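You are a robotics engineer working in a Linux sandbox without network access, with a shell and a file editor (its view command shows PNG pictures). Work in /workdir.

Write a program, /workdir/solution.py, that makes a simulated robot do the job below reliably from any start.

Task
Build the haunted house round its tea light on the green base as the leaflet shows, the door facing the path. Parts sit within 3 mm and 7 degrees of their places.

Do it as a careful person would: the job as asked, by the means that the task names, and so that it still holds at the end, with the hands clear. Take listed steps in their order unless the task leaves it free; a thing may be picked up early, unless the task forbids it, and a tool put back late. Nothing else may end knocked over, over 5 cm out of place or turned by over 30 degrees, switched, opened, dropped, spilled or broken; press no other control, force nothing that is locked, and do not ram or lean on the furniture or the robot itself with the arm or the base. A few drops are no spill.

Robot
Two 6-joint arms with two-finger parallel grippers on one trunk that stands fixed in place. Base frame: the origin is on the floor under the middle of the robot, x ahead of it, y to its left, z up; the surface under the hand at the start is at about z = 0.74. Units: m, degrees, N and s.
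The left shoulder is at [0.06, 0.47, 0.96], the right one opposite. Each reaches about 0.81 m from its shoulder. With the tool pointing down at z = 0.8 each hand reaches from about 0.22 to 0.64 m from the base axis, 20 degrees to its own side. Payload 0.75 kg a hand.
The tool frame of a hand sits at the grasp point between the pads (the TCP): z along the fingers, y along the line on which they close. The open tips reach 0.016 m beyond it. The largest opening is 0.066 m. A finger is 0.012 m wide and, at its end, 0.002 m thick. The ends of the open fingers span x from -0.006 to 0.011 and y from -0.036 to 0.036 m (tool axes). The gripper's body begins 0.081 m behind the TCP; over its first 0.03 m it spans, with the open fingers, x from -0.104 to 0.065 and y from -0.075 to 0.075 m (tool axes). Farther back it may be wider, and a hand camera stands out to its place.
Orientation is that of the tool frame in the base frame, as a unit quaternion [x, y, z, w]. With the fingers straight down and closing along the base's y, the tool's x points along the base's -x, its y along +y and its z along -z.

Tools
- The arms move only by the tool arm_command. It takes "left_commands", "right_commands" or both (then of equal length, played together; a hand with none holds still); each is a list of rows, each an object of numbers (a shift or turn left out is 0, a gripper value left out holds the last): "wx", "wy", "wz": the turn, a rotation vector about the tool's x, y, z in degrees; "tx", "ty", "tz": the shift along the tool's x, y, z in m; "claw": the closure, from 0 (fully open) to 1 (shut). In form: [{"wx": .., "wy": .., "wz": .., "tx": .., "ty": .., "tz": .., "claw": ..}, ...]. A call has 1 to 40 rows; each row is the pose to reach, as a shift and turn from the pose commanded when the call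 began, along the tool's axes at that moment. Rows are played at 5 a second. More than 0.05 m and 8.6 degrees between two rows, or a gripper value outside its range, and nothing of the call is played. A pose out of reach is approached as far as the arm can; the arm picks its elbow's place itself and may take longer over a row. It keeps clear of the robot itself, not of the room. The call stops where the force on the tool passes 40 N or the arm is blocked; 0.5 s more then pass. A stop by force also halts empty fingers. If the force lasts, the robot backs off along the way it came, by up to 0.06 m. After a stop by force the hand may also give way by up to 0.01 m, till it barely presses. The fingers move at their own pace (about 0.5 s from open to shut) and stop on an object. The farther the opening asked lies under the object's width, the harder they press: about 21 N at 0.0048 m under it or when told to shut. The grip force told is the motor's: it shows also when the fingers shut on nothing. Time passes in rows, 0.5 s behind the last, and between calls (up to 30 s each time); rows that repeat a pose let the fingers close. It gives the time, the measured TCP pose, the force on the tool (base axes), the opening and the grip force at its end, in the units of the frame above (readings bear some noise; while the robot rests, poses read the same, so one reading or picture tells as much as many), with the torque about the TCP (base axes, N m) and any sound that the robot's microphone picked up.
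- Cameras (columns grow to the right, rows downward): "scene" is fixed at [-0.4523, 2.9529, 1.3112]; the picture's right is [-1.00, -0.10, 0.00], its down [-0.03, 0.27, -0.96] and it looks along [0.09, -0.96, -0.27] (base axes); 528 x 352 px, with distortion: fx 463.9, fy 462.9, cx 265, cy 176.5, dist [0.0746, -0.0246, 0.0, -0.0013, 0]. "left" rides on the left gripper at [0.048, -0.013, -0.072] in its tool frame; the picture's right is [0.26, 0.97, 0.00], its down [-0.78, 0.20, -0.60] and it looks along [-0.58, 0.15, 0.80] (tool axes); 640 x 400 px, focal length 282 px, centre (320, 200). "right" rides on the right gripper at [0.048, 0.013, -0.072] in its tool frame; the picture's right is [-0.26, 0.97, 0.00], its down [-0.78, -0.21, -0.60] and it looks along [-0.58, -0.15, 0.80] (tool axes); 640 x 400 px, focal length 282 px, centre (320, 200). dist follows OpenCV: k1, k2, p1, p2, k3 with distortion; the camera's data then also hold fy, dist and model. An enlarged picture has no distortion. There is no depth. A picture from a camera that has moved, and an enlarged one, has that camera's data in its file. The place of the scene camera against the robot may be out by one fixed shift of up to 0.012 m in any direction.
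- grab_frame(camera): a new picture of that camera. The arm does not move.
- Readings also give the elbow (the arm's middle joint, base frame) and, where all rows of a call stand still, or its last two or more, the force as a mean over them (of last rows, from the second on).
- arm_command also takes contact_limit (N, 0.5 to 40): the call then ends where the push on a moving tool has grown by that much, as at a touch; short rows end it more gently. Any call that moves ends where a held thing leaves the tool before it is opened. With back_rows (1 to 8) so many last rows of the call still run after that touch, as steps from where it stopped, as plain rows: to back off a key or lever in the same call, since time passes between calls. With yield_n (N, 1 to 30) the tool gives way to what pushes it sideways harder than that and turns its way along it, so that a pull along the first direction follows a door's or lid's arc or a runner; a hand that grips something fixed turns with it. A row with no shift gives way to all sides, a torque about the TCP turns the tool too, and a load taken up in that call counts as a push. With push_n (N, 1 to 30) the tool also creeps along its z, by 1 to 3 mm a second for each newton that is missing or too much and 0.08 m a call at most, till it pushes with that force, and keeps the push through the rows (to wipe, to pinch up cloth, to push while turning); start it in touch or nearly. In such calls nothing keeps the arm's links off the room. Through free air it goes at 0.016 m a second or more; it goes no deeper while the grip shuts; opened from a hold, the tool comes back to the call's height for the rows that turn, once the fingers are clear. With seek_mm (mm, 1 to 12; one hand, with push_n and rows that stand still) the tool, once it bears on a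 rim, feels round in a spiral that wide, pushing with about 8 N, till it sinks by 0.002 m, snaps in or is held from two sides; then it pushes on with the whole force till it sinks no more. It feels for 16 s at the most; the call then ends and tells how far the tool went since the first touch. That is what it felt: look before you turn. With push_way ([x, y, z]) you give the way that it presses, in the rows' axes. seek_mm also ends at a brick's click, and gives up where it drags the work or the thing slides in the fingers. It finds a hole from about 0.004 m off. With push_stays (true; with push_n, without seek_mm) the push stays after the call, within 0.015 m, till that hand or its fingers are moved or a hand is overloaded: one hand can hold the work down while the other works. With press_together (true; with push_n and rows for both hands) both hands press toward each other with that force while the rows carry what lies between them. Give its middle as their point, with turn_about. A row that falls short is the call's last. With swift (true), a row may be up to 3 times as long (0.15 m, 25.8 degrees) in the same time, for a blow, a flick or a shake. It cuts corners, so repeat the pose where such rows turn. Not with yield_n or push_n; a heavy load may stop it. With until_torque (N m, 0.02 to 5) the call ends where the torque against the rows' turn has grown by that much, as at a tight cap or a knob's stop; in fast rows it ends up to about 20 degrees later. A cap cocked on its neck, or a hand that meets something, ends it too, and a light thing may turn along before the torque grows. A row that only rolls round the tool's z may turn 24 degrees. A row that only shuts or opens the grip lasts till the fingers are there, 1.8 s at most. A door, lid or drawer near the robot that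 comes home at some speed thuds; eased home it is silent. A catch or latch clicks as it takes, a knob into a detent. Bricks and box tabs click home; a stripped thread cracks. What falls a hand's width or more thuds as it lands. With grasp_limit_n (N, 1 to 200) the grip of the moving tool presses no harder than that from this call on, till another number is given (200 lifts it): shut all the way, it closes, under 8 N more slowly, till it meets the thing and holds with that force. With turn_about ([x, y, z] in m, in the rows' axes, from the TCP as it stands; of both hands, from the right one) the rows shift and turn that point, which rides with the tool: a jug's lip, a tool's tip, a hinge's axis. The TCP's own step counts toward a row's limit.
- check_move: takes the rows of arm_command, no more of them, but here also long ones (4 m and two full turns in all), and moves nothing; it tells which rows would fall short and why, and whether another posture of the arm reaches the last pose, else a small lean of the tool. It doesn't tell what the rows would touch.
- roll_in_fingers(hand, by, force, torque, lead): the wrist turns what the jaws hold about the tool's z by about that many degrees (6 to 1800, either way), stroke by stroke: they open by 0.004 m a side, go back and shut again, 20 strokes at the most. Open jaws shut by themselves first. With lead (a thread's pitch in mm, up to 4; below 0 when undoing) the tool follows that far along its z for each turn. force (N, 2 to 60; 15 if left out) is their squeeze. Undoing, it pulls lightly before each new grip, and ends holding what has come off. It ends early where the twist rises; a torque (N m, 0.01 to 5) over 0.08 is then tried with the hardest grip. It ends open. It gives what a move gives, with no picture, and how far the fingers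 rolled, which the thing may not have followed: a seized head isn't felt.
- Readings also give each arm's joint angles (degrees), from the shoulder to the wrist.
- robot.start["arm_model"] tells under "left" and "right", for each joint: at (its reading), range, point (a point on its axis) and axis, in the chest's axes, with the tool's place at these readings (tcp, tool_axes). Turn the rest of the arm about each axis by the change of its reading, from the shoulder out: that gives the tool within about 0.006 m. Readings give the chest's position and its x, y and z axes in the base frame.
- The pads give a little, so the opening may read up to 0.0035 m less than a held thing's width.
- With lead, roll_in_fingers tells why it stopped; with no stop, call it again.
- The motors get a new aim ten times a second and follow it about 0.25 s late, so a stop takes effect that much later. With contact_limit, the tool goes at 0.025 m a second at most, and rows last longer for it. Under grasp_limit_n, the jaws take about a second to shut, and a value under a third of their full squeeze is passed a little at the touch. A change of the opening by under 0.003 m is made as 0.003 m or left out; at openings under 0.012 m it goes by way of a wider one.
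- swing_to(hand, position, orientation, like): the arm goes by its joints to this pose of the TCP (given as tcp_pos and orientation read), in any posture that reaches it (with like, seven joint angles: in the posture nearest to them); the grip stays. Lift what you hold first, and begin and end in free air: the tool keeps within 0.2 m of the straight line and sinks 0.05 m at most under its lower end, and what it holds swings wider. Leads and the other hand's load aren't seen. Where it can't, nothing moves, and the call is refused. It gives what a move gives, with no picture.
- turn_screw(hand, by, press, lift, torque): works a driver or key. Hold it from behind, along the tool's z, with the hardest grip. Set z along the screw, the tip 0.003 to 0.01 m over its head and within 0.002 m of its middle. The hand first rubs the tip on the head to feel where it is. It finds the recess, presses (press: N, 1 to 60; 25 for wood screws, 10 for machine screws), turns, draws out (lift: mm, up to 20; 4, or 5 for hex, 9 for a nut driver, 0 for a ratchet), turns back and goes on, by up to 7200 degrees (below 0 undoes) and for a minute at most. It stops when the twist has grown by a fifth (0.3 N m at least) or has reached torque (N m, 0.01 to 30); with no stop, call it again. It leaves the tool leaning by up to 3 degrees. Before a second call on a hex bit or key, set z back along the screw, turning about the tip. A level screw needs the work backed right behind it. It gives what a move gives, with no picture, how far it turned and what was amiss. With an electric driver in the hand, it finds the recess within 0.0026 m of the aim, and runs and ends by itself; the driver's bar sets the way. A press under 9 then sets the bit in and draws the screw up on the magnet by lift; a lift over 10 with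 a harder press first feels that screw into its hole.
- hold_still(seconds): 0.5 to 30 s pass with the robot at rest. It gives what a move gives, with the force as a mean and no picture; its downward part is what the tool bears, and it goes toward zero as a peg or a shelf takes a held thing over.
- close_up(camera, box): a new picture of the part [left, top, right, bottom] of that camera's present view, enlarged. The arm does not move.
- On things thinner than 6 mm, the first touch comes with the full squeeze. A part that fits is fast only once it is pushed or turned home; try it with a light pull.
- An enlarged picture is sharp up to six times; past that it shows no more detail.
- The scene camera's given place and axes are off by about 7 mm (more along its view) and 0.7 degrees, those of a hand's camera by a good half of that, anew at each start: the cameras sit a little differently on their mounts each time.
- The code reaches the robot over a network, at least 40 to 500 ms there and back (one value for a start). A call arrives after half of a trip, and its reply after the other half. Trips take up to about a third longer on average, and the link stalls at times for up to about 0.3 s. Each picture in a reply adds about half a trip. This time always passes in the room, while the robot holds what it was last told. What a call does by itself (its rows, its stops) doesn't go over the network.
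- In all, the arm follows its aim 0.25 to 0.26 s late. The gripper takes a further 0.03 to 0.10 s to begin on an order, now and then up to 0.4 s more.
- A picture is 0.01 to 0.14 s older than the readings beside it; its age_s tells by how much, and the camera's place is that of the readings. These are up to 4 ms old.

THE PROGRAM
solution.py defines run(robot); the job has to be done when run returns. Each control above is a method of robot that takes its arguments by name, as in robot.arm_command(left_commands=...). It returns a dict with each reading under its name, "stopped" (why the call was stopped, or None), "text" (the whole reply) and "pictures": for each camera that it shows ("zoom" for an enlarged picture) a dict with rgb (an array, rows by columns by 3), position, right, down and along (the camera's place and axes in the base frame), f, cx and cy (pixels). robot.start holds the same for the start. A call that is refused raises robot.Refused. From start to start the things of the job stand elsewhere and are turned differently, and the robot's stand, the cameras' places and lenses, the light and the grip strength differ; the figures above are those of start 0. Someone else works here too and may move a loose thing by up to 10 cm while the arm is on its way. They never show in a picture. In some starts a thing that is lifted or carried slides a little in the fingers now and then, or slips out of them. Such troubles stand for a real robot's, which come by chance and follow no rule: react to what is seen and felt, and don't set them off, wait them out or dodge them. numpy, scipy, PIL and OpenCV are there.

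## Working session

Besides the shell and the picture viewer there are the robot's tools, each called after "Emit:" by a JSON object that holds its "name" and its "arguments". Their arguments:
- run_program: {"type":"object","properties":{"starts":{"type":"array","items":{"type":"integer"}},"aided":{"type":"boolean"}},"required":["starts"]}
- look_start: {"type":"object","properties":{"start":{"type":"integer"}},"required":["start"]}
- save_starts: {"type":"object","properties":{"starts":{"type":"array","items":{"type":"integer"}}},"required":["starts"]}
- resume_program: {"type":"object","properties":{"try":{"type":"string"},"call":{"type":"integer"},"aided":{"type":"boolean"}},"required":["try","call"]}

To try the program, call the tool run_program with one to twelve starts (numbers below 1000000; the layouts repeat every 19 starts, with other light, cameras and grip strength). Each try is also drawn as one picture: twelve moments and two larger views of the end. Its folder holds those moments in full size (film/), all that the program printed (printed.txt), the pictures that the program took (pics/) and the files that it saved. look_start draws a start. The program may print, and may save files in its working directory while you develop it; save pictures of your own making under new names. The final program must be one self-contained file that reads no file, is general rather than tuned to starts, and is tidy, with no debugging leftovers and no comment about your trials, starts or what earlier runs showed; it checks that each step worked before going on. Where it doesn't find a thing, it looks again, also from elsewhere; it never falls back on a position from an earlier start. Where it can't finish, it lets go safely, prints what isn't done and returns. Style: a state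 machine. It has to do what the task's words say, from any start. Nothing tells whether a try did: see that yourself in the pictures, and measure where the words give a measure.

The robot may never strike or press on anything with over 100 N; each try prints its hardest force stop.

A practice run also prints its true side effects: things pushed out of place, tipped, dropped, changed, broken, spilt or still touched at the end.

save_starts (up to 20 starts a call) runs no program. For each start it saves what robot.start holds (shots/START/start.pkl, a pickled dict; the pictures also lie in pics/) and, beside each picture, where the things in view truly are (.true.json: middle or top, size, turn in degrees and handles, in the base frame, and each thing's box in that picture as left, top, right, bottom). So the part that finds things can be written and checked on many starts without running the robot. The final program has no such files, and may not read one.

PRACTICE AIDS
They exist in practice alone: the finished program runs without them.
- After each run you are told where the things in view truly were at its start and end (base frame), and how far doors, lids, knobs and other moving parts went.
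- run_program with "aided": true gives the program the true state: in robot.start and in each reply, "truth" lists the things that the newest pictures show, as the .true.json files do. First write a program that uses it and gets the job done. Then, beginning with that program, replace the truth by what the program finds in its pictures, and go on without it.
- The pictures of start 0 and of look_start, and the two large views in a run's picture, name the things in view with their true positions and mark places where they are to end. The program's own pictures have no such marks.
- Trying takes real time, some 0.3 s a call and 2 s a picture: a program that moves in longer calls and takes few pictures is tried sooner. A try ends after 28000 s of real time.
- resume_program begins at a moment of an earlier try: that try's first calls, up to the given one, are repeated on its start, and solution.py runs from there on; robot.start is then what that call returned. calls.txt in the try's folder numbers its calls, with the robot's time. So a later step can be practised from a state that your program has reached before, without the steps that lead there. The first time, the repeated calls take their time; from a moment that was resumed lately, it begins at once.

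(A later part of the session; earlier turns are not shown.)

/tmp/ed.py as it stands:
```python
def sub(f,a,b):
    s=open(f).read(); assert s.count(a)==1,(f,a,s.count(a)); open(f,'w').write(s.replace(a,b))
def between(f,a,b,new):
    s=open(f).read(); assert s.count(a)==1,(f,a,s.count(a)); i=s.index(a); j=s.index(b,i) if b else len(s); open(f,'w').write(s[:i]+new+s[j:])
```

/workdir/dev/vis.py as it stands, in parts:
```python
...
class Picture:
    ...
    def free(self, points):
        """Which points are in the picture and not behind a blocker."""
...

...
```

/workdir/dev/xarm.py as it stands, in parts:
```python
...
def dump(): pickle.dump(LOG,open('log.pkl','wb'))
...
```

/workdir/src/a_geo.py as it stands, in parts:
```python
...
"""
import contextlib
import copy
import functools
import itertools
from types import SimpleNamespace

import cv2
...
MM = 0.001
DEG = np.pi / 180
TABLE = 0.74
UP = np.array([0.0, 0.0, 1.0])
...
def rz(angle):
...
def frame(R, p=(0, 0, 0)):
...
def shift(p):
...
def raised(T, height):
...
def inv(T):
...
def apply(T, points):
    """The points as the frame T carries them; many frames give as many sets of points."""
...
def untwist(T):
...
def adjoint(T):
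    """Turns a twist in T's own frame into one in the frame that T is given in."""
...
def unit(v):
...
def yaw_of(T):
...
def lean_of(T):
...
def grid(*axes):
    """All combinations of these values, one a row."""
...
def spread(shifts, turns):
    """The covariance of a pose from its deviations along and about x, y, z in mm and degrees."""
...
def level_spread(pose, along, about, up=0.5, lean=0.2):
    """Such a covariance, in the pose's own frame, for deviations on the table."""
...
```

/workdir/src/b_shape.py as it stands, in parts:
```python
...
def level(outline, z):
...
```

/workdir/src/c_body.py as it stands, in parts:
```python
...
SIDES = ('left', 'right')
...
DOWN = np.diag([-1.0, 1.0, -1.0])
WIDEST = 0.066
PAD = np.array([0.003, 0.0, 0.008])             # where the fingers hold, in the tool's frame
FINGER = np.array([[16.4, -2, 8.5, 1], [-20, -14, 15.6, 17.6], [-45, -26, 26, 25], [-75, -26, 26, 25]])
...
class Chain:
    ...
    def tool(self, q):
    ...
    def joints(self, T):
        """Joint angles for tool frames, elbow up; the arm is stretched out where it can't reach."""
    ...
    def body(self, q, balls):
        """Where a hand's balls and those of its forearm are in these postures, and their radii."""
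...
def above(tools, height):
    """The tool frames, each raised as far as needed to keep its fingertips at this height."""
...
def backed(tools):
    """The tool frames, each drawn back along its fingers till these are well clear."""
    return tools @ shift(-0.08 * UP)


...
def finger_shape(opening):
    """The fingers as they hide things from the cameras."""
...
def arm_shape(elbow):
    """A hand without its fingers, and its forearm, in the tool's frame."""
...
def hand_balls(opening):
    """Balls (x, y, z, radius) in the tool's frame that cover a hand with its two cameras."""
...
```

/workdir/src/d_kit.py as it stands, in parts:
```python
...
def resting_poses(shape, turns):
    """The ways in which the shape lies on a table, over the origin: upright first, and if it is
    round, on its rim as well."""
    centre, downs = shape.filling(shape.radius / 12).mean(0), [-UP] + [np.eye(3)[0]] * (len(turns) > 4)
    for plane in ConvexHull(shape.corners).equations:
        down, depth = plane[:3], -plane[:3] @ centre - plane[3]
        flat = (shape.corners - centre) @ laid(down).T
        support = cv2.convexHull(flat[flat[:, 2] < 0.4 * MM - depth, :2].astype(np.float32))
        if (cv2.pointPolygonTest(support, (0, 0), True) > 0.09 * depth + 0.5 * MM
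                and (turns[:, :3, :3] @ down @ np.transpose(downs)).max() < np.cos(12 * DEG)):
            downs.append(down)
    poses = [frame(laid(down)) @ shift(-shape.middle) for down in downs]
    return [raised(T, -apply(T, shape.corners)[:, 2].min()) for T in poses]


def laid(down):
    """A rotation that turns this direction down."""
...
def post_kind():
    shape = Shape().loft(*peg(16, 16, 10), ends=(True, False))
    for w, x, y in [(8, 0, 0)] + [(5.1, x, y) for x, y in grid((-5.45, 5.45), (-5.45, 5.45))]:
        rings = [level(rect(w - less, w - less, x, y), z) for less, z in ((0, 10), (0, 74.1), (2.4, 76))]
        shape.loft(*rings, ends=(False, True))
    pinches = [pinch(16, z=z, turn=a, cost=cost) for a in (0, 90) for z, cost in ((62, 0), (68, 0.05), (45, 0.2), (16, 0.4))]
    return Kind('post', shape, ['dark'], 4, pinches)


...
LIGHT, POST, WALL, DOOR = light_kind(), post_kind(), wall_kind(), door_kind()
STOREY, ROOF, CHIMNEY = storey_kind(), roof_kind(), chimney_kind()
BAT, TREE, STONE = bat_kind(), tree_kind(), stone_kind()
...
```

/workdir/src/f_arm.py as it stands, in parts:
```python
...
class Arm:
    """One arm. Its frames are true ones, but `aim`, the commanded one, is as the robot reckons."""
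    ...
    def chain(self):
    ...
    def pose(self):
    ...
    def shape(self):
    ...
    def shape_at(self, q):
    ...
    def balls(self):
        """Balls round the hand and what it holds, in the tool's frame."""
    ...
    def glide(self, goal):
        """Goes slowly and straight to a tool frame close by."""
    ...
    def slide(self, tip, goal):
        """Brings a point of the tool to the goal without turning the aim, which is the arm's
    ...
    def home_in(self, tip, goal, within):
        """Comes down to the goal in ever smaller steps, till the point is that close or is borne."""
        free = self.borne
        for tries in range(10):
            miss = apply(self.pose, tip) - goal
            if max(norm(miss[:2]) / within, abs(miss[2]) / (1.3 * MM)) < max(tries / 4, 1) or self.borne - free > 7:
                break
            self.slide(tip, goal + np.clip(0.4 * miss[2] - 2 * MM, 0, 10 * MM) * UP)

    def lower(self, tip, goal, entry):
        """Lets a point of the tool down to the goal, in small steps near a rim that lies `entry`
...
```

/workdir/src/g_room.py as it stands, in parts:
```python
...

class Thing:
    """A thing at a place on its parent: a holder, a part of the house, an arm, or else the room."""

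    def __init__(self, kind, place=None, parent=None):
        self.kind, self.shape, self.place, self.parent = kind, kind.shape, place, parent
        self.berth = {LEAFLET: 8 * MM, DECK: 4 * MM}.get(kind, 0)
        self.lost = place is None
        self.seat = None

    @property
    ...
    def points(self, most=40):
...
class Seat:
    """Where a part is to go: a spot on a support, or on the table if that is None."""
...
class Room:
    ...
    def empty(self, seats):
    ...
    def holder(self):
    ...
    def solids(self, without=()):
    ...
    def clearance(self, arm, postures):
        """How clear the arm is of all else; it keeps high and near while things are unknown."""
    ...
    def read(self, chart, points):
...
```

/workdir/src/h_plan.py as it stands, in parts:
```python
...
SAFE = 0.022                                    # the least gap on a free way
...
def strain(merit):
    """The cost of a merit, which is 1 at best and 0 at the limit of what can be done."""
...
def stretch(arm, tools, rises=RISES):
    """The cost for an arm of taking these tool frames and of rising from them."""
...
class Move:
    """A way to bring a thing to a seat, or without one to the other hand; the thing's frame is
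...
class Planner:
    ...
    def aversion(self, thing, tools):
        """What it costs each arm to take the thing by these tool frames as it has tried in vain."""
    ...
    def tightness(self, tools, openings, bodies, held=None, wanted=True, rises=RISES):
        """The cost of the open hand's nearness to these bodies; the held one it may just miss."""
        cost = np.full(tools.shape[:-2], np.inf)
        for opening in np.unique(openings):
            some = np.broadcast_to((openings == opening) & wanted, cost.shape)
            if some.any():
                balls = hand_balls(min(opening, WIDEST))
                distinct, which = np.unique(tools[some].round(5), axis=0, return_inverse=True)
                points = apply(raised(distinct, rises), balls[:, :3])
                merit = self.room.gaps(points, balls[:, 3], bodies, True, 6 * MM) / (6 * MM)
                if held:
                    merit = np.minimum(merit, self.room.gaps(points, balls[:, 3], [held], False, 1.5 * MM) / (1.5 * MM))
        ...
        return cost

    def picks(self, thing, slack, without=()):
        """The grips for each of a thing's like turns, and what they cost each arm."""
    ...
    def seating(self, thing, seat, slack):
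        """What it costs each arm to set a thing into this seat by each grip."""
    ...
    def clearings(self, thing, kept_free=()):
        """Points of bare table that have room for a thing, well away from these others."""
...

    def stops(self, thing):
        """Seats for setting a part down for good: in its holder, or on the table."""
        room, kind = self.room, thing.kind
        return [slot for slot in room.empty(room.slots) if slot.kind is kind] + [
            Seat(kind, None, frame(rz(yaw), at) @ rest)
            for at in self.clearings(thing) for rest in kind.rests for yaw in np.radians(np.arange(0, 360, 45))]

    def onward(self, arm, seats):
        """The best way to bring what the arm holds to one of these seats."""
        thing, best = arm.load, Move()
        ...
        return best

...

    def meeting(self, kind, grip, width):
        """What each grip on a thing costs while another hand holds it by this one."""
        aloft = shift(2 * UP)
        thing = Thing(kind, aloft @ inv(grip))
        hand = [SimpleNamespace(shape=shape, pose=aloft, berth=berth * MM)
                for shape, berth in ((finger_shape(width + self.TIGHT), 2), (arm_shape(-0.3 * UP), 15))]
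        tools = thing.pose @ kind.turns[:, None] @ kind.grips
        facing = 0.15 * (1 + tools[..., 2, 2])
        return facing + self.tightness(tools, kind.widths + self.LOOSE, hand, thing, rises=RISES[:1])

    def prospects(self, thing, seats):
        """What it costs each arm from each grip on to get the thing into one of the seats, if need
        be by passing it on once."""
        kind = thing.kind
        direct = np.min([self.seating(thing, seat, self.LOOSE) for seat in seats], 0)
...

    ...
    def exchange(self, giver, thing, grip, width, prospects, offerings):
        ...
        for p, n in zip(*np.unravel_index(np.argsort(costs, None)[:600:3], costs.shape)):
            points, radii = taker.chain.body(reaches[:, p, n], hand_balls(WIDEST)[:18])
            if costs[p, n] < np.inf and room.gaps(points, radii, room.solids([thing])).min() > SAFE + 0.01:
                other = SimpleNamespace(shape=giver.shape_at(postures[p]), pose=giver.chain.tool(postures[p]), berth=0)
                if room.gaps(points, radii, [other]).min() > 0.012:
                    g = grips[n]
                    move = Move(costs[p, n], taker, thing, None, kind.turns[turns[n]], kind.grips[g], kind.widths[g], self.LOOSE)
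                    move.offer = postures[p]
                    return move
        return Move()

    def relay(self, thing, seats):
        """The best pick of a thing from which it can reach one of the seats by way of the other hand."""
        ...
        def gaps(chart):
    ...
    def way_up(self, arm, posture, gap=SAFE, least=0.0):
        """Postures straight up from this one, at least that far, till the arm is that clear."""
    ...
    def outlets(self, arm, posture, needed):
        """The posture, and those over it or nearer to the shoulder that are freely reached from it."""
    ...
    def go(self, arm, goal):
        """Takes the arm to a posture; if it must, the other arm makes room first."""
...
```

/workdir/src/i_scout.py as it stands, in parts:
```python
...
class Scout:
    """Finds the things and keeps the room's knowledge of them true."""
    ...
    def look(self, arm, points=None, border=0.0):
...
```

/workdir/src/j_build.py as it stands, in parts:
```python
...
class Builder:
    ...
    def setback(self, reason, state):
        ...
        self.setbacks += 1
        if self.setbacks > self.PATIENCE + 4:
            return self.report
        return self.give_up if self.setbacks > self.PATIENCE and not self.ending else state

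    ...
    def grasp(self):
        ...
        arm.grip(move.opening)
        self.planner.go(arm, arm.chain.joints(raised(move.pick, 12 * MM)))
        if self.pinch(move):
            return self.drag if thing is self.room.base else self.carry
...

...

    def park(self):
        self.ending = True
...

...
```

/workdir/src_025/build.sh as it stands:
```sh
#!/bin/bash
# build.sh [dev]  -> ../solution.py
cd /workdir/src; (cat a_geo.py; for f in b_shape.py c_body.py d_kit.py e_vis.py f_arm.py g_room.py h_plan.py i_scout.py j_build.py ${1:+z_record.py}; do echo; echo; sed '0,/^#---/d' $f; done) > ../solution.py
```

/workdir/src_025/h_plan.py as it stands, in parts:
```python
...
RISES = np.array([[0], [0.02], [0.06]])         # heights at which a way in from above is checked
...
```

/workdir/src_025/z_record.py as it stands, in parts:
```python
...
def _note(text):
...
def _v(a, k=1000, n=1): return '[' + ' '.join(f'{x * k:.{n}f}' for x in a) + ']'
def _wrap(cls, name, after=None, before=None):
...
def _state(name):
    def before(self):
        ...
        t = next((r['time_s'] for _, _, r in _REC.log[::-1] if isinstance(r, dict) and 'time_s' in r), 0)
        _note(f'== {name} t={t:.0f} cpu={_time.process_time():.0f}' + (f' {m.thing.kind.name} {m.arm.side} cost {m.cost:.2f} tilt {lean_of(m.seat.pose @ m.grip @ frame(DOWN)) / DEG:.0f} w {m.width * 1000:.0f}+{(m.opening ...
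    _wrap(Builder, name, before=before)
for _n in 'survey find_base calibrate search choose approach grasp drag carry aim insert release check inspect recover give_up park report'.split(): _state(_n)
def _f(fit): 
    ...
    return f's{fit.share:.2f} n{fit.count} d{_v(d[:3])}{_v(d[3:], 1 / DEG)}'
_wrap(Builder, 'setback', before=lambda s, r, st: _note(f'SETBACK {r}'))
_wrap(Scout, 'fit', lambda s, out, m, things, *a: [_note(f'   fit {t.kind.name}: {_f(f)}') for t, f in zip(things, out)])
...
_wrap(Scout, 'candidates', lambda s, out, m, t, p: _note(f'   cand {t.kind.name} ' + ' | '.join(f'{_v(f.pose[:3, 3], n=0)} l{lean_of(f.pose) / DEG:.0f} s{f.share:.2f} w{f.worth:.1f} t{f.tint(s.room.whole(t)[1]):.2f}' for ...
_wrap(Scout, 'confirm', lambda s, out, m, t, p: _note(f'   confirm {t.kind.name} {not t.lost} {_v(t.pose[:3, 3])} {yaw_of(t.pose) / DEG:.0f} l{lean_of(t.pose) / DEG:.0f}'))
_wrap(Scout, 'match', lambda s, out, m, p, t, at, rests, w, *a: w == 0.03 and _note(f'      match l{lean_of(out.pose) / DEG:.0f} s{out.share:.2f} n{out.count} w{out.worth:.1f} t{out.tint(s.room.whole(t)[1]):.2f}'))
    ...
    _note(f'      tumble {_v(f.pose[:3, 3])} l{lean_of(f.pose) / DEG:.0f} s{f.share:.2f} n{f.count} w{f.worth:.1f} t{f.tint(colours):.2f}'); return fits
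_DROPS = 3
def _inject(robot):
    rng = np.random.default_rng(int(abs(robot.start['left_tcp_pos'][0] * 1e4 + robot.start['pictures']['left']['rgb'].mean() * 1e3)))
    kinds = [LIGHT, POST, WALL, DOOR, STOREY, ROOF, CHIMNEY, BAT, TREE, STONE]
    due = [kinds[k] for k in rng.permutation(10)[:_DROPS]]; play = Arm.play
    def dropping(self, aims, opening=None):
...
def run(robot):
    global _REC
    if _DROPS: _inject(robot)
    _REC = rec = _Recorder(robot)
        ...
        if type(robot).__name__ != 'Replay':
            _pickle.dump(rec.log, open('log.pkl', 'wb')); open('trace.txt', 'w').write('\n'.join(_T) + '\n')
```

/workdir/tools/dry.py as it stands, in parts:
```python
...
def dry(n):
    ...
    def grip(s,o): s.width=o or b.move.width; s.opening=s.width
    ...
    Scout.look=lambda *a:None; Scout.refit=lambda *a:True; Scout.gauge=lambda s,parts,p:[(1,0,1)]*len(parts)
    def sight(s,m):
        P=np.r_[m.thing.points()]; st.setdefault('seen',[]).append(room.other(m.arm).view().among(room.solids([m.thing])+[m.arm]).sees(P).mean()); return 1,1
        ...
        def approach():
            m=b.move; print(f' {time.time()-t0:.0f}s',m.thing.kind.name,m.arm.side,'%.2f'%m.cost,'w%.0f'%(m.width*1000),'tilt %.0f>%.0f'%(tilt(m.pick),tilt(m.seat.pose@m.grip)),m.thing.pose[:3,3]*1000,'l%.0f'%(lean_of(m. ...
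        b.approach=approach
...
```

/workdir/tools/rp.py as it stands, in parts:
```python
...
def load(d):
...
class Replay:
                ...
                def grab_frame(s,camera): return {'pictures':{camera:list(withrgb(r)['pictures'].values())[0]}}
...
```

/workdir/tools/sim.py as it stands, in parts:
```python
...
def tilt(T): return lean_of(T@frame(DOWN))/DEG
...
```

View /workdir/pics/fall.png

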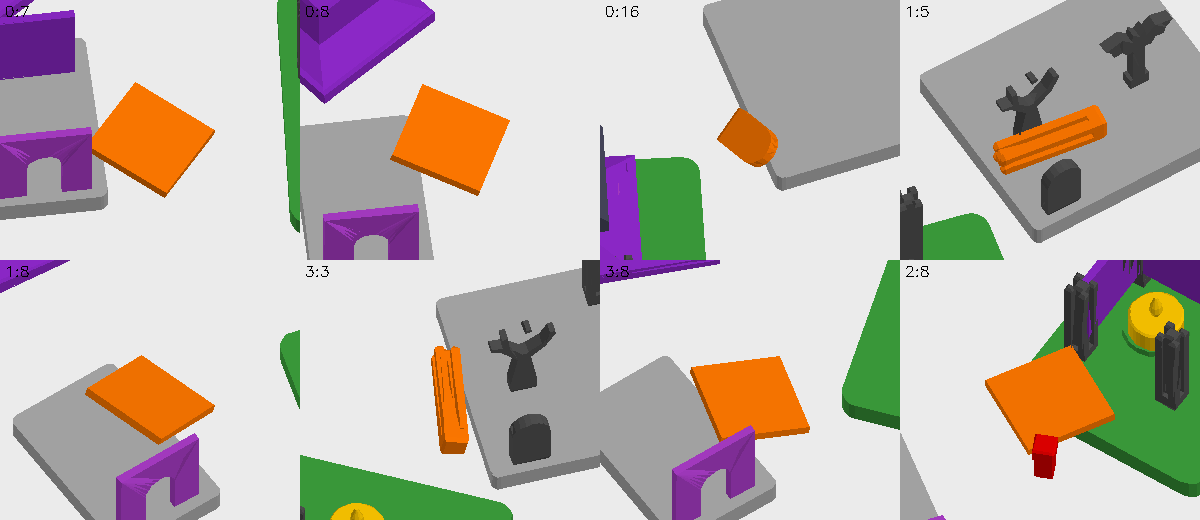

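```bash
cd /workdir/src; cat > /tmp/e4.py <<'E'
exec(open('/tmp/ed.py').read())
f='c_body.py'
sub(f,"tools @ shift(-0.08 * UP)\n","""tools @ shift(-0.1 * UP)


def drawn(tools, distance):
    \"\"\"The tool frames, each drawn up as steeply as can be with neither finger nearing the other's place.\"\"\"
    closing = tools[..., :3, 1]
    return shift(np.multiply.outer(distance, unit(UP - closing * closing[..., 2:]))) @ tools
""")
f='h_plan.py'
sub(f,"points = apply(raised(distinct, rises), balls[:, :3])","points = apply(np.r_[drawn(distinct, rises[:2, 0]), raised(drawn(distinct, 0.02), rises[2:] - 0.02)], balls[:, :3])")
between(f,"            points, radii = taker.chain.body(reaches[:, p, n]","        return Move()\n\n    def relay","""            points, radii = taker.chain.body(reaches[:, p, n], hand_balls(WIDEST)[:18])
            if costs[p, n] < np.inf and room.gaps(points, radii, room.solids([thing])).min() > SAFE + 0.01:
                other = SimpleNamespace(shape=giver.shape_at(postures[p]), pose=giver.chain.tool(postures[p]), berth=0)
                if (room.gaps(points, radii, [other]) > [0.012, giver.berth + SAFE]).all():
                    g = grips[n]
                    move = Move(costs[p, n], taker, thing, None, kind.turns[turns[n]], kind.grips[g], kind.widths[g], self.LOOSE)
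                    move.offer = postures[p]
                    return move
""")
f='f_arm.py'
sub(f,"self.slide(tip, goal + np.clip(0.4 * miss[2] - 2 * MM, 0, 10 * MM) * UP)","self.slide(tip, drawn(frame(self.pose[:3, :3], goal), np.clip(0.4 * miss[2] - 2 * MM, 0, 10 * MM))[:3, 3])")
f='j_build.py'
sub(f,"""        self.planner.go(arm, arm.chain.joints(raised(move.pick, 12 * MM)))
""","""        self.planner.go(arm, arm.chain.joints(drawn(move.pick, 16 * MM)))
""")
f='d_kit.py'
sub(f,"(45, 0.2), (16, 0.4))]","(45, 0.2), (25, 0.4), (6, 0.5))]")
E
python /tmp/e4.py; cd ../tools;  export OMP_NUM_THREADS=1; (timeout 550 python fallen.py 0 2 4 6 8 10 > /tmp/f0.txt 2>&1 & timeout 550 python fallen.py 1 3 5 7 9 11 > /tmp/f1.txt 2>&1; wait); cat /tmp/f0.txt /tmp/f1.txt | grep -c OK;  cat /tmp/f0.txt /tmp/f1.txt | grep -e FAIL -e turned -e "no " -e Error | cut -c1-150
```

```text
165
0 7 FAIL window wall l85 [371. 144. 748.] 6s wind l0.0 w5 0s
0 8 FAIL window wall l86 [435. 139. 749.] 5s 
0 16 FAIL gravestone l74 [ 411. -157.  753.] 1s 
2 15 OK   tree l90 [463. -48. 758.] 4s tree r4.4 w18 0|> l2.3 w8 90|turned in the hand|> l2.3 w8 78
4 15 FAIL tree l71 [427. -29. 754.] 2s grav r0.1 w8 20s
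6 6 FAIL window wall l99 [415. 182. 747.] 8s wind l0.0 w5 20s|wind l0.0 w5 0s
6 8 FAIL window wall l77 [395. 102. 749.] 6s 
6 11 FAIL roof l124 [462. 262. 772.] 4s 
8 5 FAIL post l100 [ 501. -114.  755.] 10s 
8 9 OK   door wall l89 [365. 203. 757.] 6s door l3.7 w20 2|> r1.9 w5 90|turned in the hand|> r1.9 w5 83
8 16 FAIL tree l96 [383. -30. 755.] 1s 
10 7 FAIL window wall l95 [383. 245. 752.] 9s wind l0.0 w5 0s
10 9 OK   door wall l90 [306. 276. 753.] 16s door l2.5 w20 23|> r1.7 w5 100|turned in the hand|> r1.7 w5 73|turned in the hand|> r1.7 w5 73|turned in 
10 14 FAIL bat l75 [452.  -5. 751.] 3s 
10 15 FAIL tree l90 [384. 153. 758.] 3s grav r0.1 w8 20s
10 16 FAIL gravestone l98 [426. -19. 752.] 1s 
1 5 FAIL post l90 [ 464. -117.  762.] 23s base r0.2 w50t 0s
1 8 FAIL window wall l114 [418. 229. 755.] 14s base l0.4 w20t 10s
3 3 FAIL post l88 [444. -30. 751.] 12s post r0.1 w16 30s|post r0.0 w16 10s
3 8 FAIL window wall l87 [361. 254. 749.] 7s 
5 6 FAIL window wall l97 [335.  69. 748.] 9s wind l0.0 w5 20s|wind l0.0 w5 10s
5 12 FAIL chimney l87 [341. -90. 761.] 4s chim r0.0 w15 20s
5 15 FAIL tree l71 [ 409. -170.  756.] 5s grav r0.1 w8 20s
7 2 FAIL post l91 [581. -48. 757.] 26s post r0.5 w16 60s|post r0.3 w16 40s|post r0.2 w16 40s|base l0.2 w50t 0s
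7 6 FAIL window wall l77 [376. 289. 749.] 17s wind l0.0 w5 0s|wind l0.0 w5 10s|base l0.6 w20t 10s
7 7 FAIL window wall l76 [403. 300. 749.] 15s wind l0.0 w5 10s|base l0.6 w20t 10s
7 15 FAIL tree l87 [441.  69. 747.] 2s grav r0.1 w8 20s
11 6 FAIL window wall l100 [281. 156. 748.] 10s wind l0.0 w5 20s|wind l0.1 w5 20s
11 7 FAIL window wall l88 [327. 191. 751.] 10s wind l0.1 w5 20s
11 9 OK   door wall l107 [282. 201. 752.] 7s door l3.3 w63t 27|> r1.6 w5 107|turned in the hand|> r1.8 w5 93|turned in the hand|> r1.6 w5 91|turned in
11 15 FAIL tree l74 [306.  15. 758.] 8s grav r4.2 w8 30|> l4.1 w26 180|> r1.8 w8 120
```

```bash
cd /workdir/tools; cat > /tmp/x1.py <<'E'
kind=thing.kind; p=b.planner
plain=thing.pose@kind.turns[:,None]@kind.grips
tools=above(plain,apply(thing.pose,thing.shape.corners)[:,2].min()+2*MM)
lifted=(tools-plain)[...,2,3]; st=np.array([stretch(a,tools) for a in room.arms]).min(0); ok=(st<np.inf)&(lifted<.01)
print('lean',lean_of(thing.pose)/DEG,thing.pose[2,:3])
for w in np.unique(kind.widths):
  s=ok&(kind.widths==w)
  if s.any():
    balls=hand_balls(min(w+.005,WIDEST)); T=tools[s]; P=apply(np.r_[drawn(T,RISES[:2,0]),raised(drawn(T,0.02),RISES[2:]-.02)],balls[:,:3])
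    g=room.gaps(P,balls[:,3],room.solids([thing])).min(0); o=room.gaps(P,balls[:,3],[thing],False).min(0); j=np.minimum(g,o).argmax()
    print(' w',w*1000,s.sum(),'best gap %.1f own %.1f lifted %.1f tilt %.0f'%(g[j]*1000,o[j]*1000,lifted[s][j]*1000,tilt(T[j])),'maxgap %.1f maxown %.1f'%(g.max()*1000,o.max()*1000))
print('picks',[p.picks(thing,s)[3].min((1,2)) for s in (.011,.005)]); raise SystemExit
E
export OMP_NUM_THREADS=1; for a in "0 i=8" "0 i=16" "3 i=8" "6 i=8" "6 i=11" "10 i=14" "5 i=12" "7 i=6"; do echo "== $a"; python fallen.py $a x=/tmp/x1.py; done
```

```text
== 0 i=8
lean 86.42506674183092 [ 0.22 -0.97  0.06]
 w 5.0 288 best gap -40.8 own 2.5 lifted 0.0 tilt 77 maxgap -40.8 maxown 2.5
 w 63.0 104 best gap -5.7 own 1.5 lifted 0.0 tilt 13 maxgap -5.7 maxown 1.5
 w 64.0 116 best gap -2.4 own 0.7 lifted 5.0 tilt 28 maxgap -2.4 maxown 1.0
picks [array([inf, inf]), array([inf, inf])]
== 0 i=16
lean 73.50653017182745 [-0.51 -0.81  0.28]
 w 8.0 83 best gap -5.4 own 2.5 lifted 0.0 tilt 54 maxgap -5.4 maxown 2.5
 w 26.000000000000004 53 best gap -0.9 own 2.5 lifted 0.0 tilt 33 maxgap -0.9 maxown 2.5
 w 44.0 33 best gap -2.7 own 2.5 lifted 0.0 tilt 17 maxgap -2.7 maxown 2.5
picks [array([inf, inf]), array([inf, inf])]
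== 3 i=8
lean 86.59957845746618 [ 0.22 -0.97  0.06]
 w 5.0 396 best gap -40.9 own 2.5 lifted 0.0 tilt 77 maxgap -40.9 maxown 2.5
 w 63.0 182 best gap -5.8 own 1.5 lifted 0.0 tilt 13 maxgap -5.8 maxown 1.5
 w 64.0 136 best gap -2.3 own 0.7 lifted 4.9 tilt 28 maxgap -2.3 maxown 1.0
picks [array([inf, inf]), array([inf, inf])]
== 6 i=8
lean 77.36345199058911 [ 0.06 -0.97  0.22]
 w 5.0 336 best gap -40.8 own 2.5 lifted 0.0 tilt 77 maxgap -40.8 maxown 2.5
 w 63.0 190 best gap -1.7 own 1.5 lifted 0.0 tilt 4 maxgap -1.7 maxown 1.5
 w 64.0 116 best gap -5.8 own 1.0 lifted 0.0 tilt 13 maxgap -5.8 maxown 1.0
picks [array([inf, inf]), array([inf, inf])]
== 6 i=11
lean 123.67503479481496 [-0.   -0.83 -0.55]
 w 20.0 108 best gap -7.9 own -10.5 lifted 0.0 tilt 65 maxgap -6.3 maxown -9.9
 w 36.00000000000001 53 best gap -0.4 own 2.5 lifted 0.0 tilt 34 maxgap -0.4 maxown 2.5
 w 56.0 103 best gap -5.7 own 2.5 lifted 0.0 tilt 56 maxgap -5.7 maxown 2.5
picks [array([inf, inf]), array([inf, inf])]
== 10 i=14
lean 75.41750007163715 [-0.08 -0.96  0.25]
 w 8.0 115 best gap -34.1 own 2.5 lifted 0.0 tilt 75 maxgap -34.1 maxown 2.5
 w 9.000000000000002 33 best gap -23.0 own 2.1 lifted 2.5 tilt 16 maxgap -23.0 maxown 2.1
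 w 14.0 16 best gap -20.5 own 2.0 lifted 6.6 tilt 26 maxgap -20.5 maxown 2.0
picks [array([inf, inf]), array([inf, inf])]
== 5 i=12
lean 86.61407771559767 [-1.   -0.03  0.06]
 w 12.0 288 best gap -5.5 own 0.9 lifted 4.4 tilt 57 maxgap -5.5 maxown 2.5
 w 15.0 276 best gap -2.0 own 2.4 lifted 3.2 tilt 57 maxgap -2.0 maxown 2.5
 w 21.0 148 best gap -7.0 own 2.0 lifted 1.3 tilt 48 maxgap -7.0 maxown 2.9
 w 32.0 72 best gap -4.3 own 2.3 lifted 4.2 tilt 18 maxgap -4.3 maxown 2.5
picks [array([inf, inf]), array([inf, inf])]
== 7 i=6
lean 77.36343388873915 [-0.06 -0.97  0.22]
 w 5.0 404 best gap -41.1 own 2.5 lifted 0.0 tilt 77 maxgap -41.1 maxown 2.5
 w 63.0 228 best gap -1.7 own 1.5 lifted 0.0 tilt 4 maxgap -1.7 maxown 1.5
 w 64.0 106 best gap -5.7 own 1.0 lifted 0.0 tilt 13 maxgap -5.7 maxown 1.0
picks [array([inf, inf]), array([inf, inf])]
```

```bash
cd /workdir/src; cat > /tmp/e5.py <<'E'
exec(open('/tmp/ed.py').read())
f='h_plan.py'
between(f,'    def picks(','    def seating(','''    def picks(self, thing, slack, without=()):
        """The grips for each of a thing's like turns, each as deep as there is room for the
        fingertips, and what they cost each arm."""
        kind, bodies = thing.kind, self.room.solids([thing, *without])
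        tools, openings = thing.pose @ kind.turns[:, None] @ kind.grips, np.minimum(kind.widths + slack, WIDEST)
        costs = np.array([stretch(arm, tools) for arm in self.room.arms]) + kind.costs + self.aversion(thing, tools)
        some, lifts = costs.min(0) < np.inf, np.arange(0, 8.6, 0.85) * MM
        options = drawn(tools[some], lifts)
        tips = apply(options, fingertips(np.broadcast_to(openings, some.shape)[some]))
        lift = (self.room.gaps(tips, np.zeros(4), bodies, True, 2 * MM).T - 0.01 * lifts).argmax(1)
        tools[some] = options[lift, np.arange(len(lift))]
        costs[:, some] += strain(1 - lifts[lift] / (10 * MM))
        costs += self.tightness(tools, openings, bodies, thing, some)
        return thing, slack, inv(thing.pose @ kind.turns)[:, None] @ tools, costs + 0.4 * (slack < self.LOOSE)

''')
f='c_body.py'
between(f,'def above(','def backed(','''def fingertips(openings):
    """The four corners of the fingers' ends at each of these openings, in the tool's frame."""
    corners = level(grid(FINGER[0, 1:3], (-1, 1)), FINGER[0, 0]) * MM
    return corners + np.multiply.outer(openings / 2, np.sign(corners) * [0, 1, 0])


def above(tools, height):
    """The tool frames, each raised as far as needed to keep its fingertips at this height."""
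    return raised(tools, np.maximum(height - apply(tools, fingertips(0.0))[..., 2].min(-1), 0))


''')
E
python /tmp/e5.py; cd ../tools;  export OMP_NUM_THREADS=1; (timeout 570 python fallen.py 0 2 4 6 8 10 > /tmp/f0.txt 2>&1 & timeout 570 python fallen.py 1 3 5 7 9 11 > /tmp/f1.txt 2>&1; wait); cat /tmp/f0.txt /tmp/f1.txt | grep -c OK;  cat /tmp/f0.txt /tmp/f1.txt | grep -e FAIL -e turned -e "no " -e Error | cut -c1-150
```

```text
184
2 6 OK   window wall l103 [335. 177. 749.] 10s wind l3.0 w63t 4|> r1.5 w5 101|turned in the hand|> r1.5 w5 87|turned in the hand|> r1.5 w5 89|turned i
2 15 OK   tree l90 [463. -48. 758.] 4s tree r4.4 w18 0|> l2.3 w8 90|turned in the hand|> l2.3 w8 78
4 15 FAIL tree l71 [427. -29. 754.] 3s grav r0.1 w8 20s
6 9 OK   door wall l90 [388. 107. 749.] 7s door l3.5 w20 13|> r1.7 w5 92|turned in the hand|> r1.7 w5 78|turned in the hand|> r1.7 w5 78
8 16 FAIL tree l96 [383. -30. 755.] 2s 
10 9 OK   door wall l90 [306. 276. 753.] 18s door l2.5 w20 23|> r1.7 w5 100|turned in the hand|> r1.7 w5 73|turned in the hand|> r1.7 w5 73|turned in 
10 14 FAIL bat l75 [452.  -5. 751.] 3s 
10 15 FAIL tree l90 [384. 153. 758.] 3s grav r0.1 w8 20s
1 5 FAIL post l90 [ 464. -117.  762.] 30s base r0.2 w50t 0s
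3 3 FAIL post l88 [444. -30. 751.] 14s post r0.1 w16 30s|post r0.0 w16 10s
3 14 OK   bat l90 [ 434. -100.  758.] 3s bat r4.4 w9 20|> l2.9 w8 90| finds no free way
5 12 FAIL chimney l87 [341. -90. 761.] 5s chim r0.0 w15 20s
7 2 FAIL post l91 [581. -48. 757.] 30s post r0.5 w16 60s|post r0.3 w16 40s|post r0.2 w16 40s|base l0.2 w50t 0s
7 6 OK   window wall l77 [376. 289. 749.] 5s wind l3.7 w63t 13|> r2.1 w5 85| finds no free way| finds no free way| finds no free way| finds no free wa
7 7 OK   window wall l76 [403. 300. 749.] 5s wind l3.6 w63t 5|> r2.2 w5 83|turned in the hand|> r2.2 w5 94
11 15 OK   tree l74 [306.  15. 758.] 14s tree r3.4 w18 18|> l1.8 w8 67|turned in the hand|> l1.8 w8 79|turned in the hand|> l1.6 w8 79|turned in the h
```

```bash
cd /workdir/tools; cat > /tmp/x2.py <<'E'
def way(arm,goal,w=b.planner.way,p=b.planner,room=room):
    o=w(arm,goal)
    if not o:
        up,down=p.way_up(arm,arm.q),p.way_up(arm,goal)
        print('noway',arm.side,bool(arm.load),(arm.q/DEG).round(),(goal/DEG).round(),'clear',room.clearance(arm,np.array([arm.q,goal]))*1000,len(up),len(down),'other',room.other(arm).pose[:3,3]*1000,(room.other(arm).q/DEG).round(),len(p.outlets(arm,goal,.018)))
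    return o
b.planner.way=way
E
export OMP_NUM_THREADS=1; for a in "10 i=9" "7 i=6" "3 i=14" "2 i=15"; do echo "== $a"; python fallen.py $a x=/tmp/x2.py | head -3 | cut -c1-220; done
```

```text
== 10 i=9
noway right False [ 31. -41. 117.  -5.  92.   7.] [  57.    2.   98.    1.   69. -101.] clear [55.   -0.25] 1 6 other [ 300. -100.  870.] [-51.  50.  74. -85.  60.  88.] 1
noway left True [-31. -41. 117.   5.  92.  -7.] [-66.  46.  67.  41.  34. -59.] clear [55.    0.16] 1 1 other [ 277.73 -129.58 1011.85] [  57.    2.   98.    1.   69. -101.] 1
noway right False [ 31. -41. 117.  -5.  92.   7.] [ 18.  12. 104.  50.  66. 131.] clear [55.   -0.25] 1 10 other [ 390. -100.  870.] [-66.  46.  67.  41.  34. -59.] 1
== 7 i=6
noway right True [ 65.  10. 116. -33.  40. 119.] [ 54.  49.  53.  41.  41. -57.] clear [ 39.08 -89.13] 1 11 other [342.9 -16.4 904.2] [-41.  41.  84. -81.  68.  91.] 1
noway left False [-41.  41.  84. -81.  68.  91.] [-31. -41. 117.   5.  92.  -7.] clear [18.68 55.  ] 11 1 other [ 300.57 -125.23  893.03] [ 65.  10. 116. -33.  40. 119.] 12
noway right True [ 65.   3. 110. -27.  51. 110.] [ 54.  49.  53.  41.  41. -57.] clear [ 25.5  -81.35] 1 14 other [ 342.9  -16.4 1004.2] [-41.  32.  80. -76.  71.  77.] 1
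== 3 i=14
noway left True [-71.  32.  83.  13.  34.  63.] [-33.  27.  79. -51.  82. 104.] clear [12.26 13.99] 19 3 other [ 320.71 -167.61  940.71] [ 29.   7. 117.  54.  59.  11.] 1
noway right False [ 29.   7. 117.  54.  59.  11.] [ 31. -41. 117.  -5.  92.   7.] clear [ 8.4 55. ] 8 1 other [273.23 -79.11 889.44] [-71.  32.  83.  13.  34.  63.] 12
3 14 OK   bat l90 [ 434. -100.  758.] 3s bat r4.4 w9 20|> l2.9 w8 90| finds no free way
== 2 i=15
noway left False [-31. -41. 117.   5.  92.  -7.] [-94.  16. 119. 105.  52. 146.] clear [55.  12.3] 1 9 other [ 300. -100.  930.] [ 50.  13. 101.  20.  57. -97.] 1
2 15 OK   tree l90 [463. -48. 758.] 3s tree r4.4 w18 0|> l2.3 w8 90|turned in the hand|> l2.3 w8 78
```

```bash
cd /workdir/src; cat > /tmp/e6.py <<'E'
exec(open('/tmp/ed.py').read())
sub('c_body.py',"tools @ shift(-0.1 * UP)\n","tools @ shift(-0.12 * UP)\n")
f='h_plan.py'
between(f,'    def meeting(','    def prospects(','''    def meeting(self, kind, grip, width):
        """What each grip on a thing costs while another hand holds it by this one; either hand
        must be able to draw back till it is free."""
        aloft = shift(2 * UP)
        thing, fingers, palm = Thing(kind, aloft @ inv(grip)), finger_shape(width + self.TIGHT), arm_shape(-0.3 * UP)
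        tools = thing.pose @ kind.turns[:, None] @ kind.grips
        hand = [Body(fingers, aloft, 2 * MM), Body(palm, aloft, 15 * MM)]
        costs = 0.15 * (1 + tools[..., 2, 2]) + self.tightness(tools, kind.widths + self.LOOSE, hand, thing, rises=RISES[:1])
        for theirs, mine in ((aloft, backed(tools)), (backed(aloft), tools)):
            hand = [Body(shape, theirs, Arm.berth + SAFE) for shape in (finger_shape(WIDEST), palm)]
            costs += self.tightness(mine, WIDEST, hand, None, costs < np.inf, RISES[:1])
        return costs

''')
sub(f,"other = SimpleNamespace(shape=giver.shape_at(postures[p]), pose=giver.chain.tool(postures[p]), berth=0)","other = Body(giver.shape_at(postures[p]), giver.chain.tool(postures[p]), 0)")
sub('a_geo.py','from types import SimpleNamespace\n','')
sub('a_geo.py','import contextlib\n','import collections\nimport contextlib\n')
sub('g_room.py','class Thing:\n',"Body = collections.namedtuple('Body', 'shape pose berth')\n\n\nclass Thing:\n")
f='z_record.py'
sub(f,"""+ (f' {m.thing.kind.name} {m.arm.side} cost {m.cost:.2f} tilt {lean_of(m.seat.pose @ m.grip @ frame(DOWN)) / DEG:.0f} w {m.width * 1000:.0f}+{(m.opening - m.width) * 1000:.0f} at {_v(m.thing.pose[:3, 3])} {yaw_of(m.thing.pose) / DEG:.0f} to {_v(m.seat.pose[:3, 3])}' if name == 'approach' else '')""",
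"""+ (f' {m.thing.kind.name} {m.arm.side} cost {m.cost:.2f} tilt {lean_of((m.seat.pose @ m.grip if m.seat else m.pick) @ frame(DOWN)) / DEG:.0f} w {m.width * 1000:.0f}+{(m.opening - m.width) * 1000:.0f} at {_v(m.thing.pose[:3, 3])} {yaw_of(m.thing.pose) / DEG:.0f} to {_v(m.seat.pose[:3, 3]) if m.seat else "hand"}' if name in ('approach', 'offer') else '')""")
sub(f,"drag carry aim","drag carry offer take_over aim")
sub(f,"_note(f'   confirm {t.kind.name} {not t.lost} {_v(t.pose[:3, 3])} {yaw_of(t.pose) / DEG:.0f} l{lean_of(t.pose) / DEG:.0f}')","_note(f'   confirm {t.kind.name} {not t.lost} ' + ('' if t.lost else f'{_v(t.pose[:3, 3])} {yaw_of(t.pose) / DEG:.0f} l{lean_of(t.pose) / DEG:.0f}'))")
sub(f,"_DROPS = 3\n",'''def _truth(arm):
    if not _AIDED: return
    r = arm.robot.grab_frame(camera=[s for s in SIDES if s != arm.side][0]); b = _B[0]; m = b.move
    _TR.append(dict(call=len(_REC.log) - 1, truth=r.get('truth'), kind=m.thing.kind.name, pose=m.thing.pose, seat=m.seat.pose, base=b.room.base.pose, tool=arm.pose, side=arm.side, borne=arm.borne, stage=_STAGE[0]))
_TR, _B, _STAGE, _AIDED = [], [], [0], False
_wrap(Builder, '__init__', lambda s, *a: _B.append(s))
def _st(k, arm): _STAGE[0] = k; _truth(arm)
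_wrap(Builder, 'insert', before=lambda s: _st(0, s.move.arm))
_wrap(Arm, 'lower', lambda s, out, m, *a: _st(2, s), lambda s, *a: _st(1, s))
_DROPS = 3
''')
sub(f,"    global _REC\n","    global _REC, _AIDED\n    _AIDED = 'truth' in robot.start\n")
sub(f,"open('log.pkl', 'wb'));","open('log.pkl', 'wb')); _pickle.dump(_TR, open('truth.pkl', 'wb'));")
sub(f,"kinds = [LIGHT, POST, WALL, DOOR, STOREY, ROOF, CHIMNEY, BAT, TREE, STONE]","kinds = [POST, WALL, DOOR, CHIMNEY, BAT, TREE, STONE]")
sub(f,"rng.permutation(10)","rng.permutation(len(kinds))")
E
python /tmp/e6.py; cd ../tools;  export OMP_NUM_THREADS=1; (timeout 570 python fallen.py "k=wind|door|bat|tree|grav" 0 2 4 6 8 10 > /tmp/f0.txt 2>&1 & timeout 570 python fallen.py "k=wind|door|bat|tree|grav" 1 3 5 7 9 11 > /tmp/f1.txt 2>&1; wait); cat /tmp/f0.txt /tmp/f1.txt | grep -c OK;  cat /tmp/f0.txt /tmp/f1.txt | grep -e FAIL -e turned -e "no " -e Error | cut -c1-150; cat /tmp/f0.txt /tmp/f1.txt | grep -c ">.*>"; head -c 900 /workdir/shots/0/pics/*left.true.json
```

```text
80
4 15 FAIL tree l71 [427. -29. 754.] 3s grav r0.1 w8 20s
8 16 FAIL tree l96 [383. -30. 755.] 2s 
10 14 FAIL bat l75 [452.  -5. 751.] 4s 
10 15 FAIL tree l90 [384. 153. 758.] 3s grav r0.1 w8 20s
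11
{"time_s": 0.0, "things": [{"name": "graveyard base", "centre": [0.544, -0.031, 0.749], "size": [0.19, 0.15, 0.018], "yaw": -17.0, "tilt": 0, "foot_top_z": [0.74, 0.758], "box": [184, 115, 299, 262]}, {"name": "battery tea light", "centre": [0.339, 0.034, 0.758], "size": [0.037, 0.037, 0.036], "yaw": -8.0, "tilt": 0, "foot_top_z": [0.74, 0.776], "box": [279, 33, 316, 74]}, {"name": "window wall", "centre": [0.452, 0.202, 0.776], "size": [0.063, 0.005, 0.064], "yaw": -103.0, "tilt": 0, "foot_top_z": [0.744, 0.808], "box": [384, 174, 408, 208]}, {"name": "window wall", "centre": [0.421, 0.209, 0.776], "size": [0.063, 0.005, 0.064], "yaw": -103.0, "tilt": 0, "foot_top_z": [0.744, 0.808], "box": [399, 153, 414, 173]}, {"name": "window wall", "centre": [0.39, 0.216, 0.776], "size": [0.063, 0.005, 0.064], "yaw": -103.0, "tilt": 0, "foot_top_z": [0.744, 0.808], "box": [415, 131, 480, 179]}, {"n
```

```bash
cd /workdir/src; cat > /tmp/e7.py <<'E'
exec(open('/tmp/ed.py').read())
f='h_plan.py'
between(f,'    def stops(','    def onward(','''    def stops(self, thing):
        """Seats for setting a held part down: in its holder, or on the table, if need be as it is held."""
        room, kind = self.room, thing.kind
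        rests = kind.rests + [grounded(kind.shape, thing.pose[:3, :3])]
        return [slot for slot in room.empty(room.slots) if slot.kind is kind] + [
            Seat(kind, None, frame(rz(yaw), at) @ rest)
            for at in self.clearings(thing) for rest in rests for yaw in np.radians(np.arange(0, 360, 45))]

''')
f='d_kit.py'
sub(f,'''    poses = [frame(laid(down)) @ shift(-shape.middle) for down in downs]
    return [raised(T, -apply(T, shape.corners)[:, 2].min()) for T in poses]
''','''    return [grounded(shape, laid(down)) for down in downs]


def grounded(shape, R):
    """The pose in which the shape, turned by R, stands over the origin and just reaches down to it."""
    pose = frame(R) @ shift(-shape.middle)
    return raised(pose, -apply(pose, shape.corners)[:, 2].min())
''')
f='j_build.py'
sub(f,"""        if self.setbacks > self.PATIENCE + 4:
            return self.report
""","""        if self.setbacks > self.PATIENCE + 4:
            return self.let_go
""")
sub(f,'''    def park(self):''','''    def let_go(self):
        """The last resort: lowers what is still held till something bears it, and opens the hand."""
        arm = self.room.holder()
        if arm:
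            with contextlib.suppress(Trouble, self.refused):
                corners = apply(arm.load.pose, arm.load.shape.corners)
                lowest = corners[corners[:, 2].argmin()]
                arm.lower(apply(inv(arm.pose), lowest), np.r_[lowest[:2], TABLE], np.inf)
                arm.load = None
                arm.grip(WIDEST)
                arm.glide(backed(arm.pose))
        return self.report

    def park(self):''')
f='z_record.py'
between(f,'def _truth(arm):','_TR, _B,','''def _truth(arm):
    b = _B[0]; m = b.move; thing, support = m.thing, m.seat.support
    if not _AIDED or not support or thing.kind in (LIGHT, STOREY, ROOF): return
    things = [thing, support]; points = np.vstack([each.points() for each in things])
    pictures = [b.scout.look(arm), b.scout.look(b.room.other(arm), points, 0.012)]; r = _REC.log[-1][2]
    pad = adjoint(inv(thing.place) @ shift(PAD))
    fits = _FIT(b.scout, things, pictures, [pad @ spread((3, 1, 3), (2, 5, 2)) @ pad.T, level_spread(support.pose, 3, 2, 0.7, 0.4)], 2 * MM)
    seat = fits[1].pose @ m.seat.spot
    _note(f'   probe{_STAGE[0]} belief {_v((thing.pose - m.seat.pose)[:3, 3])} seen {_v((fits[0].pose - seat)[:3, 3])} part {_v((fits[0].pose - thing.pose)[:3, 3])} seat {_v((seat - m.seat.pose)[:3, 3])} rot {_v(untwist(inv(seat) @ fits[0].pose)[3:], 1 / DEG)} s{fits[0].share:.2f} {fits[1].share:.2f}')
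    _TR.append(dict(call=len(_REC.log) - 1, truth=r.get('truth'), kind=thing.kind.name, pose=thing.pose, seat=m.seat.pose, base=b.room.base.pose, support=support.pose, seen=[f.pose for f in fits], spot=m.seat.spot, tool=arm.pose, side=arm.side, borne=arm.borne, stage=_STAGE[0], eye=pictures[1].eye))
''')
sub(f,"_wrap(Builder, 'insert', before=lambda s: _st(0, s.move.arm))\n","")
sub(f,"_wrap(Builder, 'setback'","_FIT = Scout.fit\n_wrap(Builder, 'setback'")
sub(f,"give_up park","give_up let_go park")
E
python /tmp/e7.py; ./build.sh dev; cd ../tools; export OMP_NUM_THREADS=1; (python dry.py 4 0 3 > /tmp/d0.txt 2>&1 & python dry.py 11 14 17 >/tmp/d1.txt 2>&1; wait); cat /tmp/d0.txt /tmp/d1.txt | cut -c1-90
```

```text
Traceback (most recent call last):
  File "/workdir/tools/dry.py", line 36, in <module>
    for n in map(int,sys.argv[1:]): dry(n)
                                    ~~~^^^
  File "/workdir/tools/dry.py", line 34, in dry
    b.survey=b.choose; t0=time.time(); b.run()
                                       ~~~~~^^
  File "/workdir/src/j_build.py", line 24, in run
    state = state()
  File "/workdir/src/j_build.py", line 211, in aim
    part_seen, seat_seen = self.scout.sight(move.arm, move.seat.support)
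                           ~~~~~~~~~~~~~~~~^^^^^^^^^^^^^^^^^^^^^^^^^^^^^
TypeError: dry.<locals>.sight() takes 2 positional arguments but 3 were given
Traceback (most recent call last):
  File "/workdir/tools/dry.py", line 36, in <module>
    for n in map(int,sys.argv[1:]): dry(n)
                                    ~~~^^^
  File "/workdir/tools/dry.py", line 34, in dry
    b.survey=b.choose; t0=time.time(); b.run()
                                       ~~~~~^^
  File "/workdir/src/j_build.py", line 24, in run
    state = state()
  File "/workdir/src/j_build.py", line 211, in aim
    part_seen, seat_seen = self.scout.sight(move.arm, move.seat.support)
                           ~~~~~~~~~~~~~~~~^^^^^^^^^^^^^^^^^^^^^^^^^^^^^
TypeError: dry.<locals>.sight() takes 2 positional arguments but 3 were given
```

```bash
cd /workdir/tools; sed -i 's/def sight(s,m):/def sight(s,*a):\n        m=b.move/; s/tilt(m.seat.pose@m.grip)),m.thing/tilt(m.seat.pose@m.grip) if m.seat else 0),m.thing/' dry.py; export OMP_NUM_THREADS=1; (python dry.py 4 0 3 > /tmp/d0.txt 2>&1 & python dry.py 11 14 17 >/tmp/d1.txt 2>&1; wait); cat /tmp/d0.txt /tmp/d1.txt | cut -c1-130
```

```text
The house is built.
4 calls 150 noway 1 rot 5244 mingap 22 seen [1.  1.  1.  0.9 0.9 0.9 0.8 0.9 0.8 0.8 0.9 0.8 0.8 0.8 0.8 0.7 0.6] 39s tea :38/56/0
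The house is built.
0 calls 151 noway 0 rot 5220 mingap 22 seen [0.6 0.9 1.  0.9 0.9 0.9 0.8 0.8 0.8 0.8 0.9 0.8 0.8 0.8 0.5 0.7 0.6] 25s tea :34/40/0
The house is built.
3 calls 141 noway 1 rot 4452 mingap 37 seen [0.8 1.  1.  1.  0.9 0.8 0.8 0.8 0.9 0.8 0.9 0.9 1.  0.8 0.6 0.8] 26s tea :37/48/0.3s 
The house is built.
11 calls 147 noway 2 rot 5923 mingap -20 seen [0.9 1.  0.9 0.9 0.9 0.9 0.8 0.9 0.9 1.  0.9 0.8 0.8 0.7 0.7 0.2 0.8 0.6] 44s tea :4
The house is built.
14 calls 173 noway 3 rot 6238 mingap 15 seen [0.8 0.8 0.7 0.7 0.8 1.  1.  1.  0.9 0.8 0.9 0.9 0.8 0.8 1.  0.6 0.6 0.6 0.6] 33s roo
The house is built.
17 calls 149 noway 0 rot 5124 mingap 55 seen [0.8 0.8 0.8 0.9 0.9 0.9 0.9 0.8 0.8 0.8 0.8 0.9 0.9 0.9 0.8 0.6 0.6] 28s tea :33/34/
```

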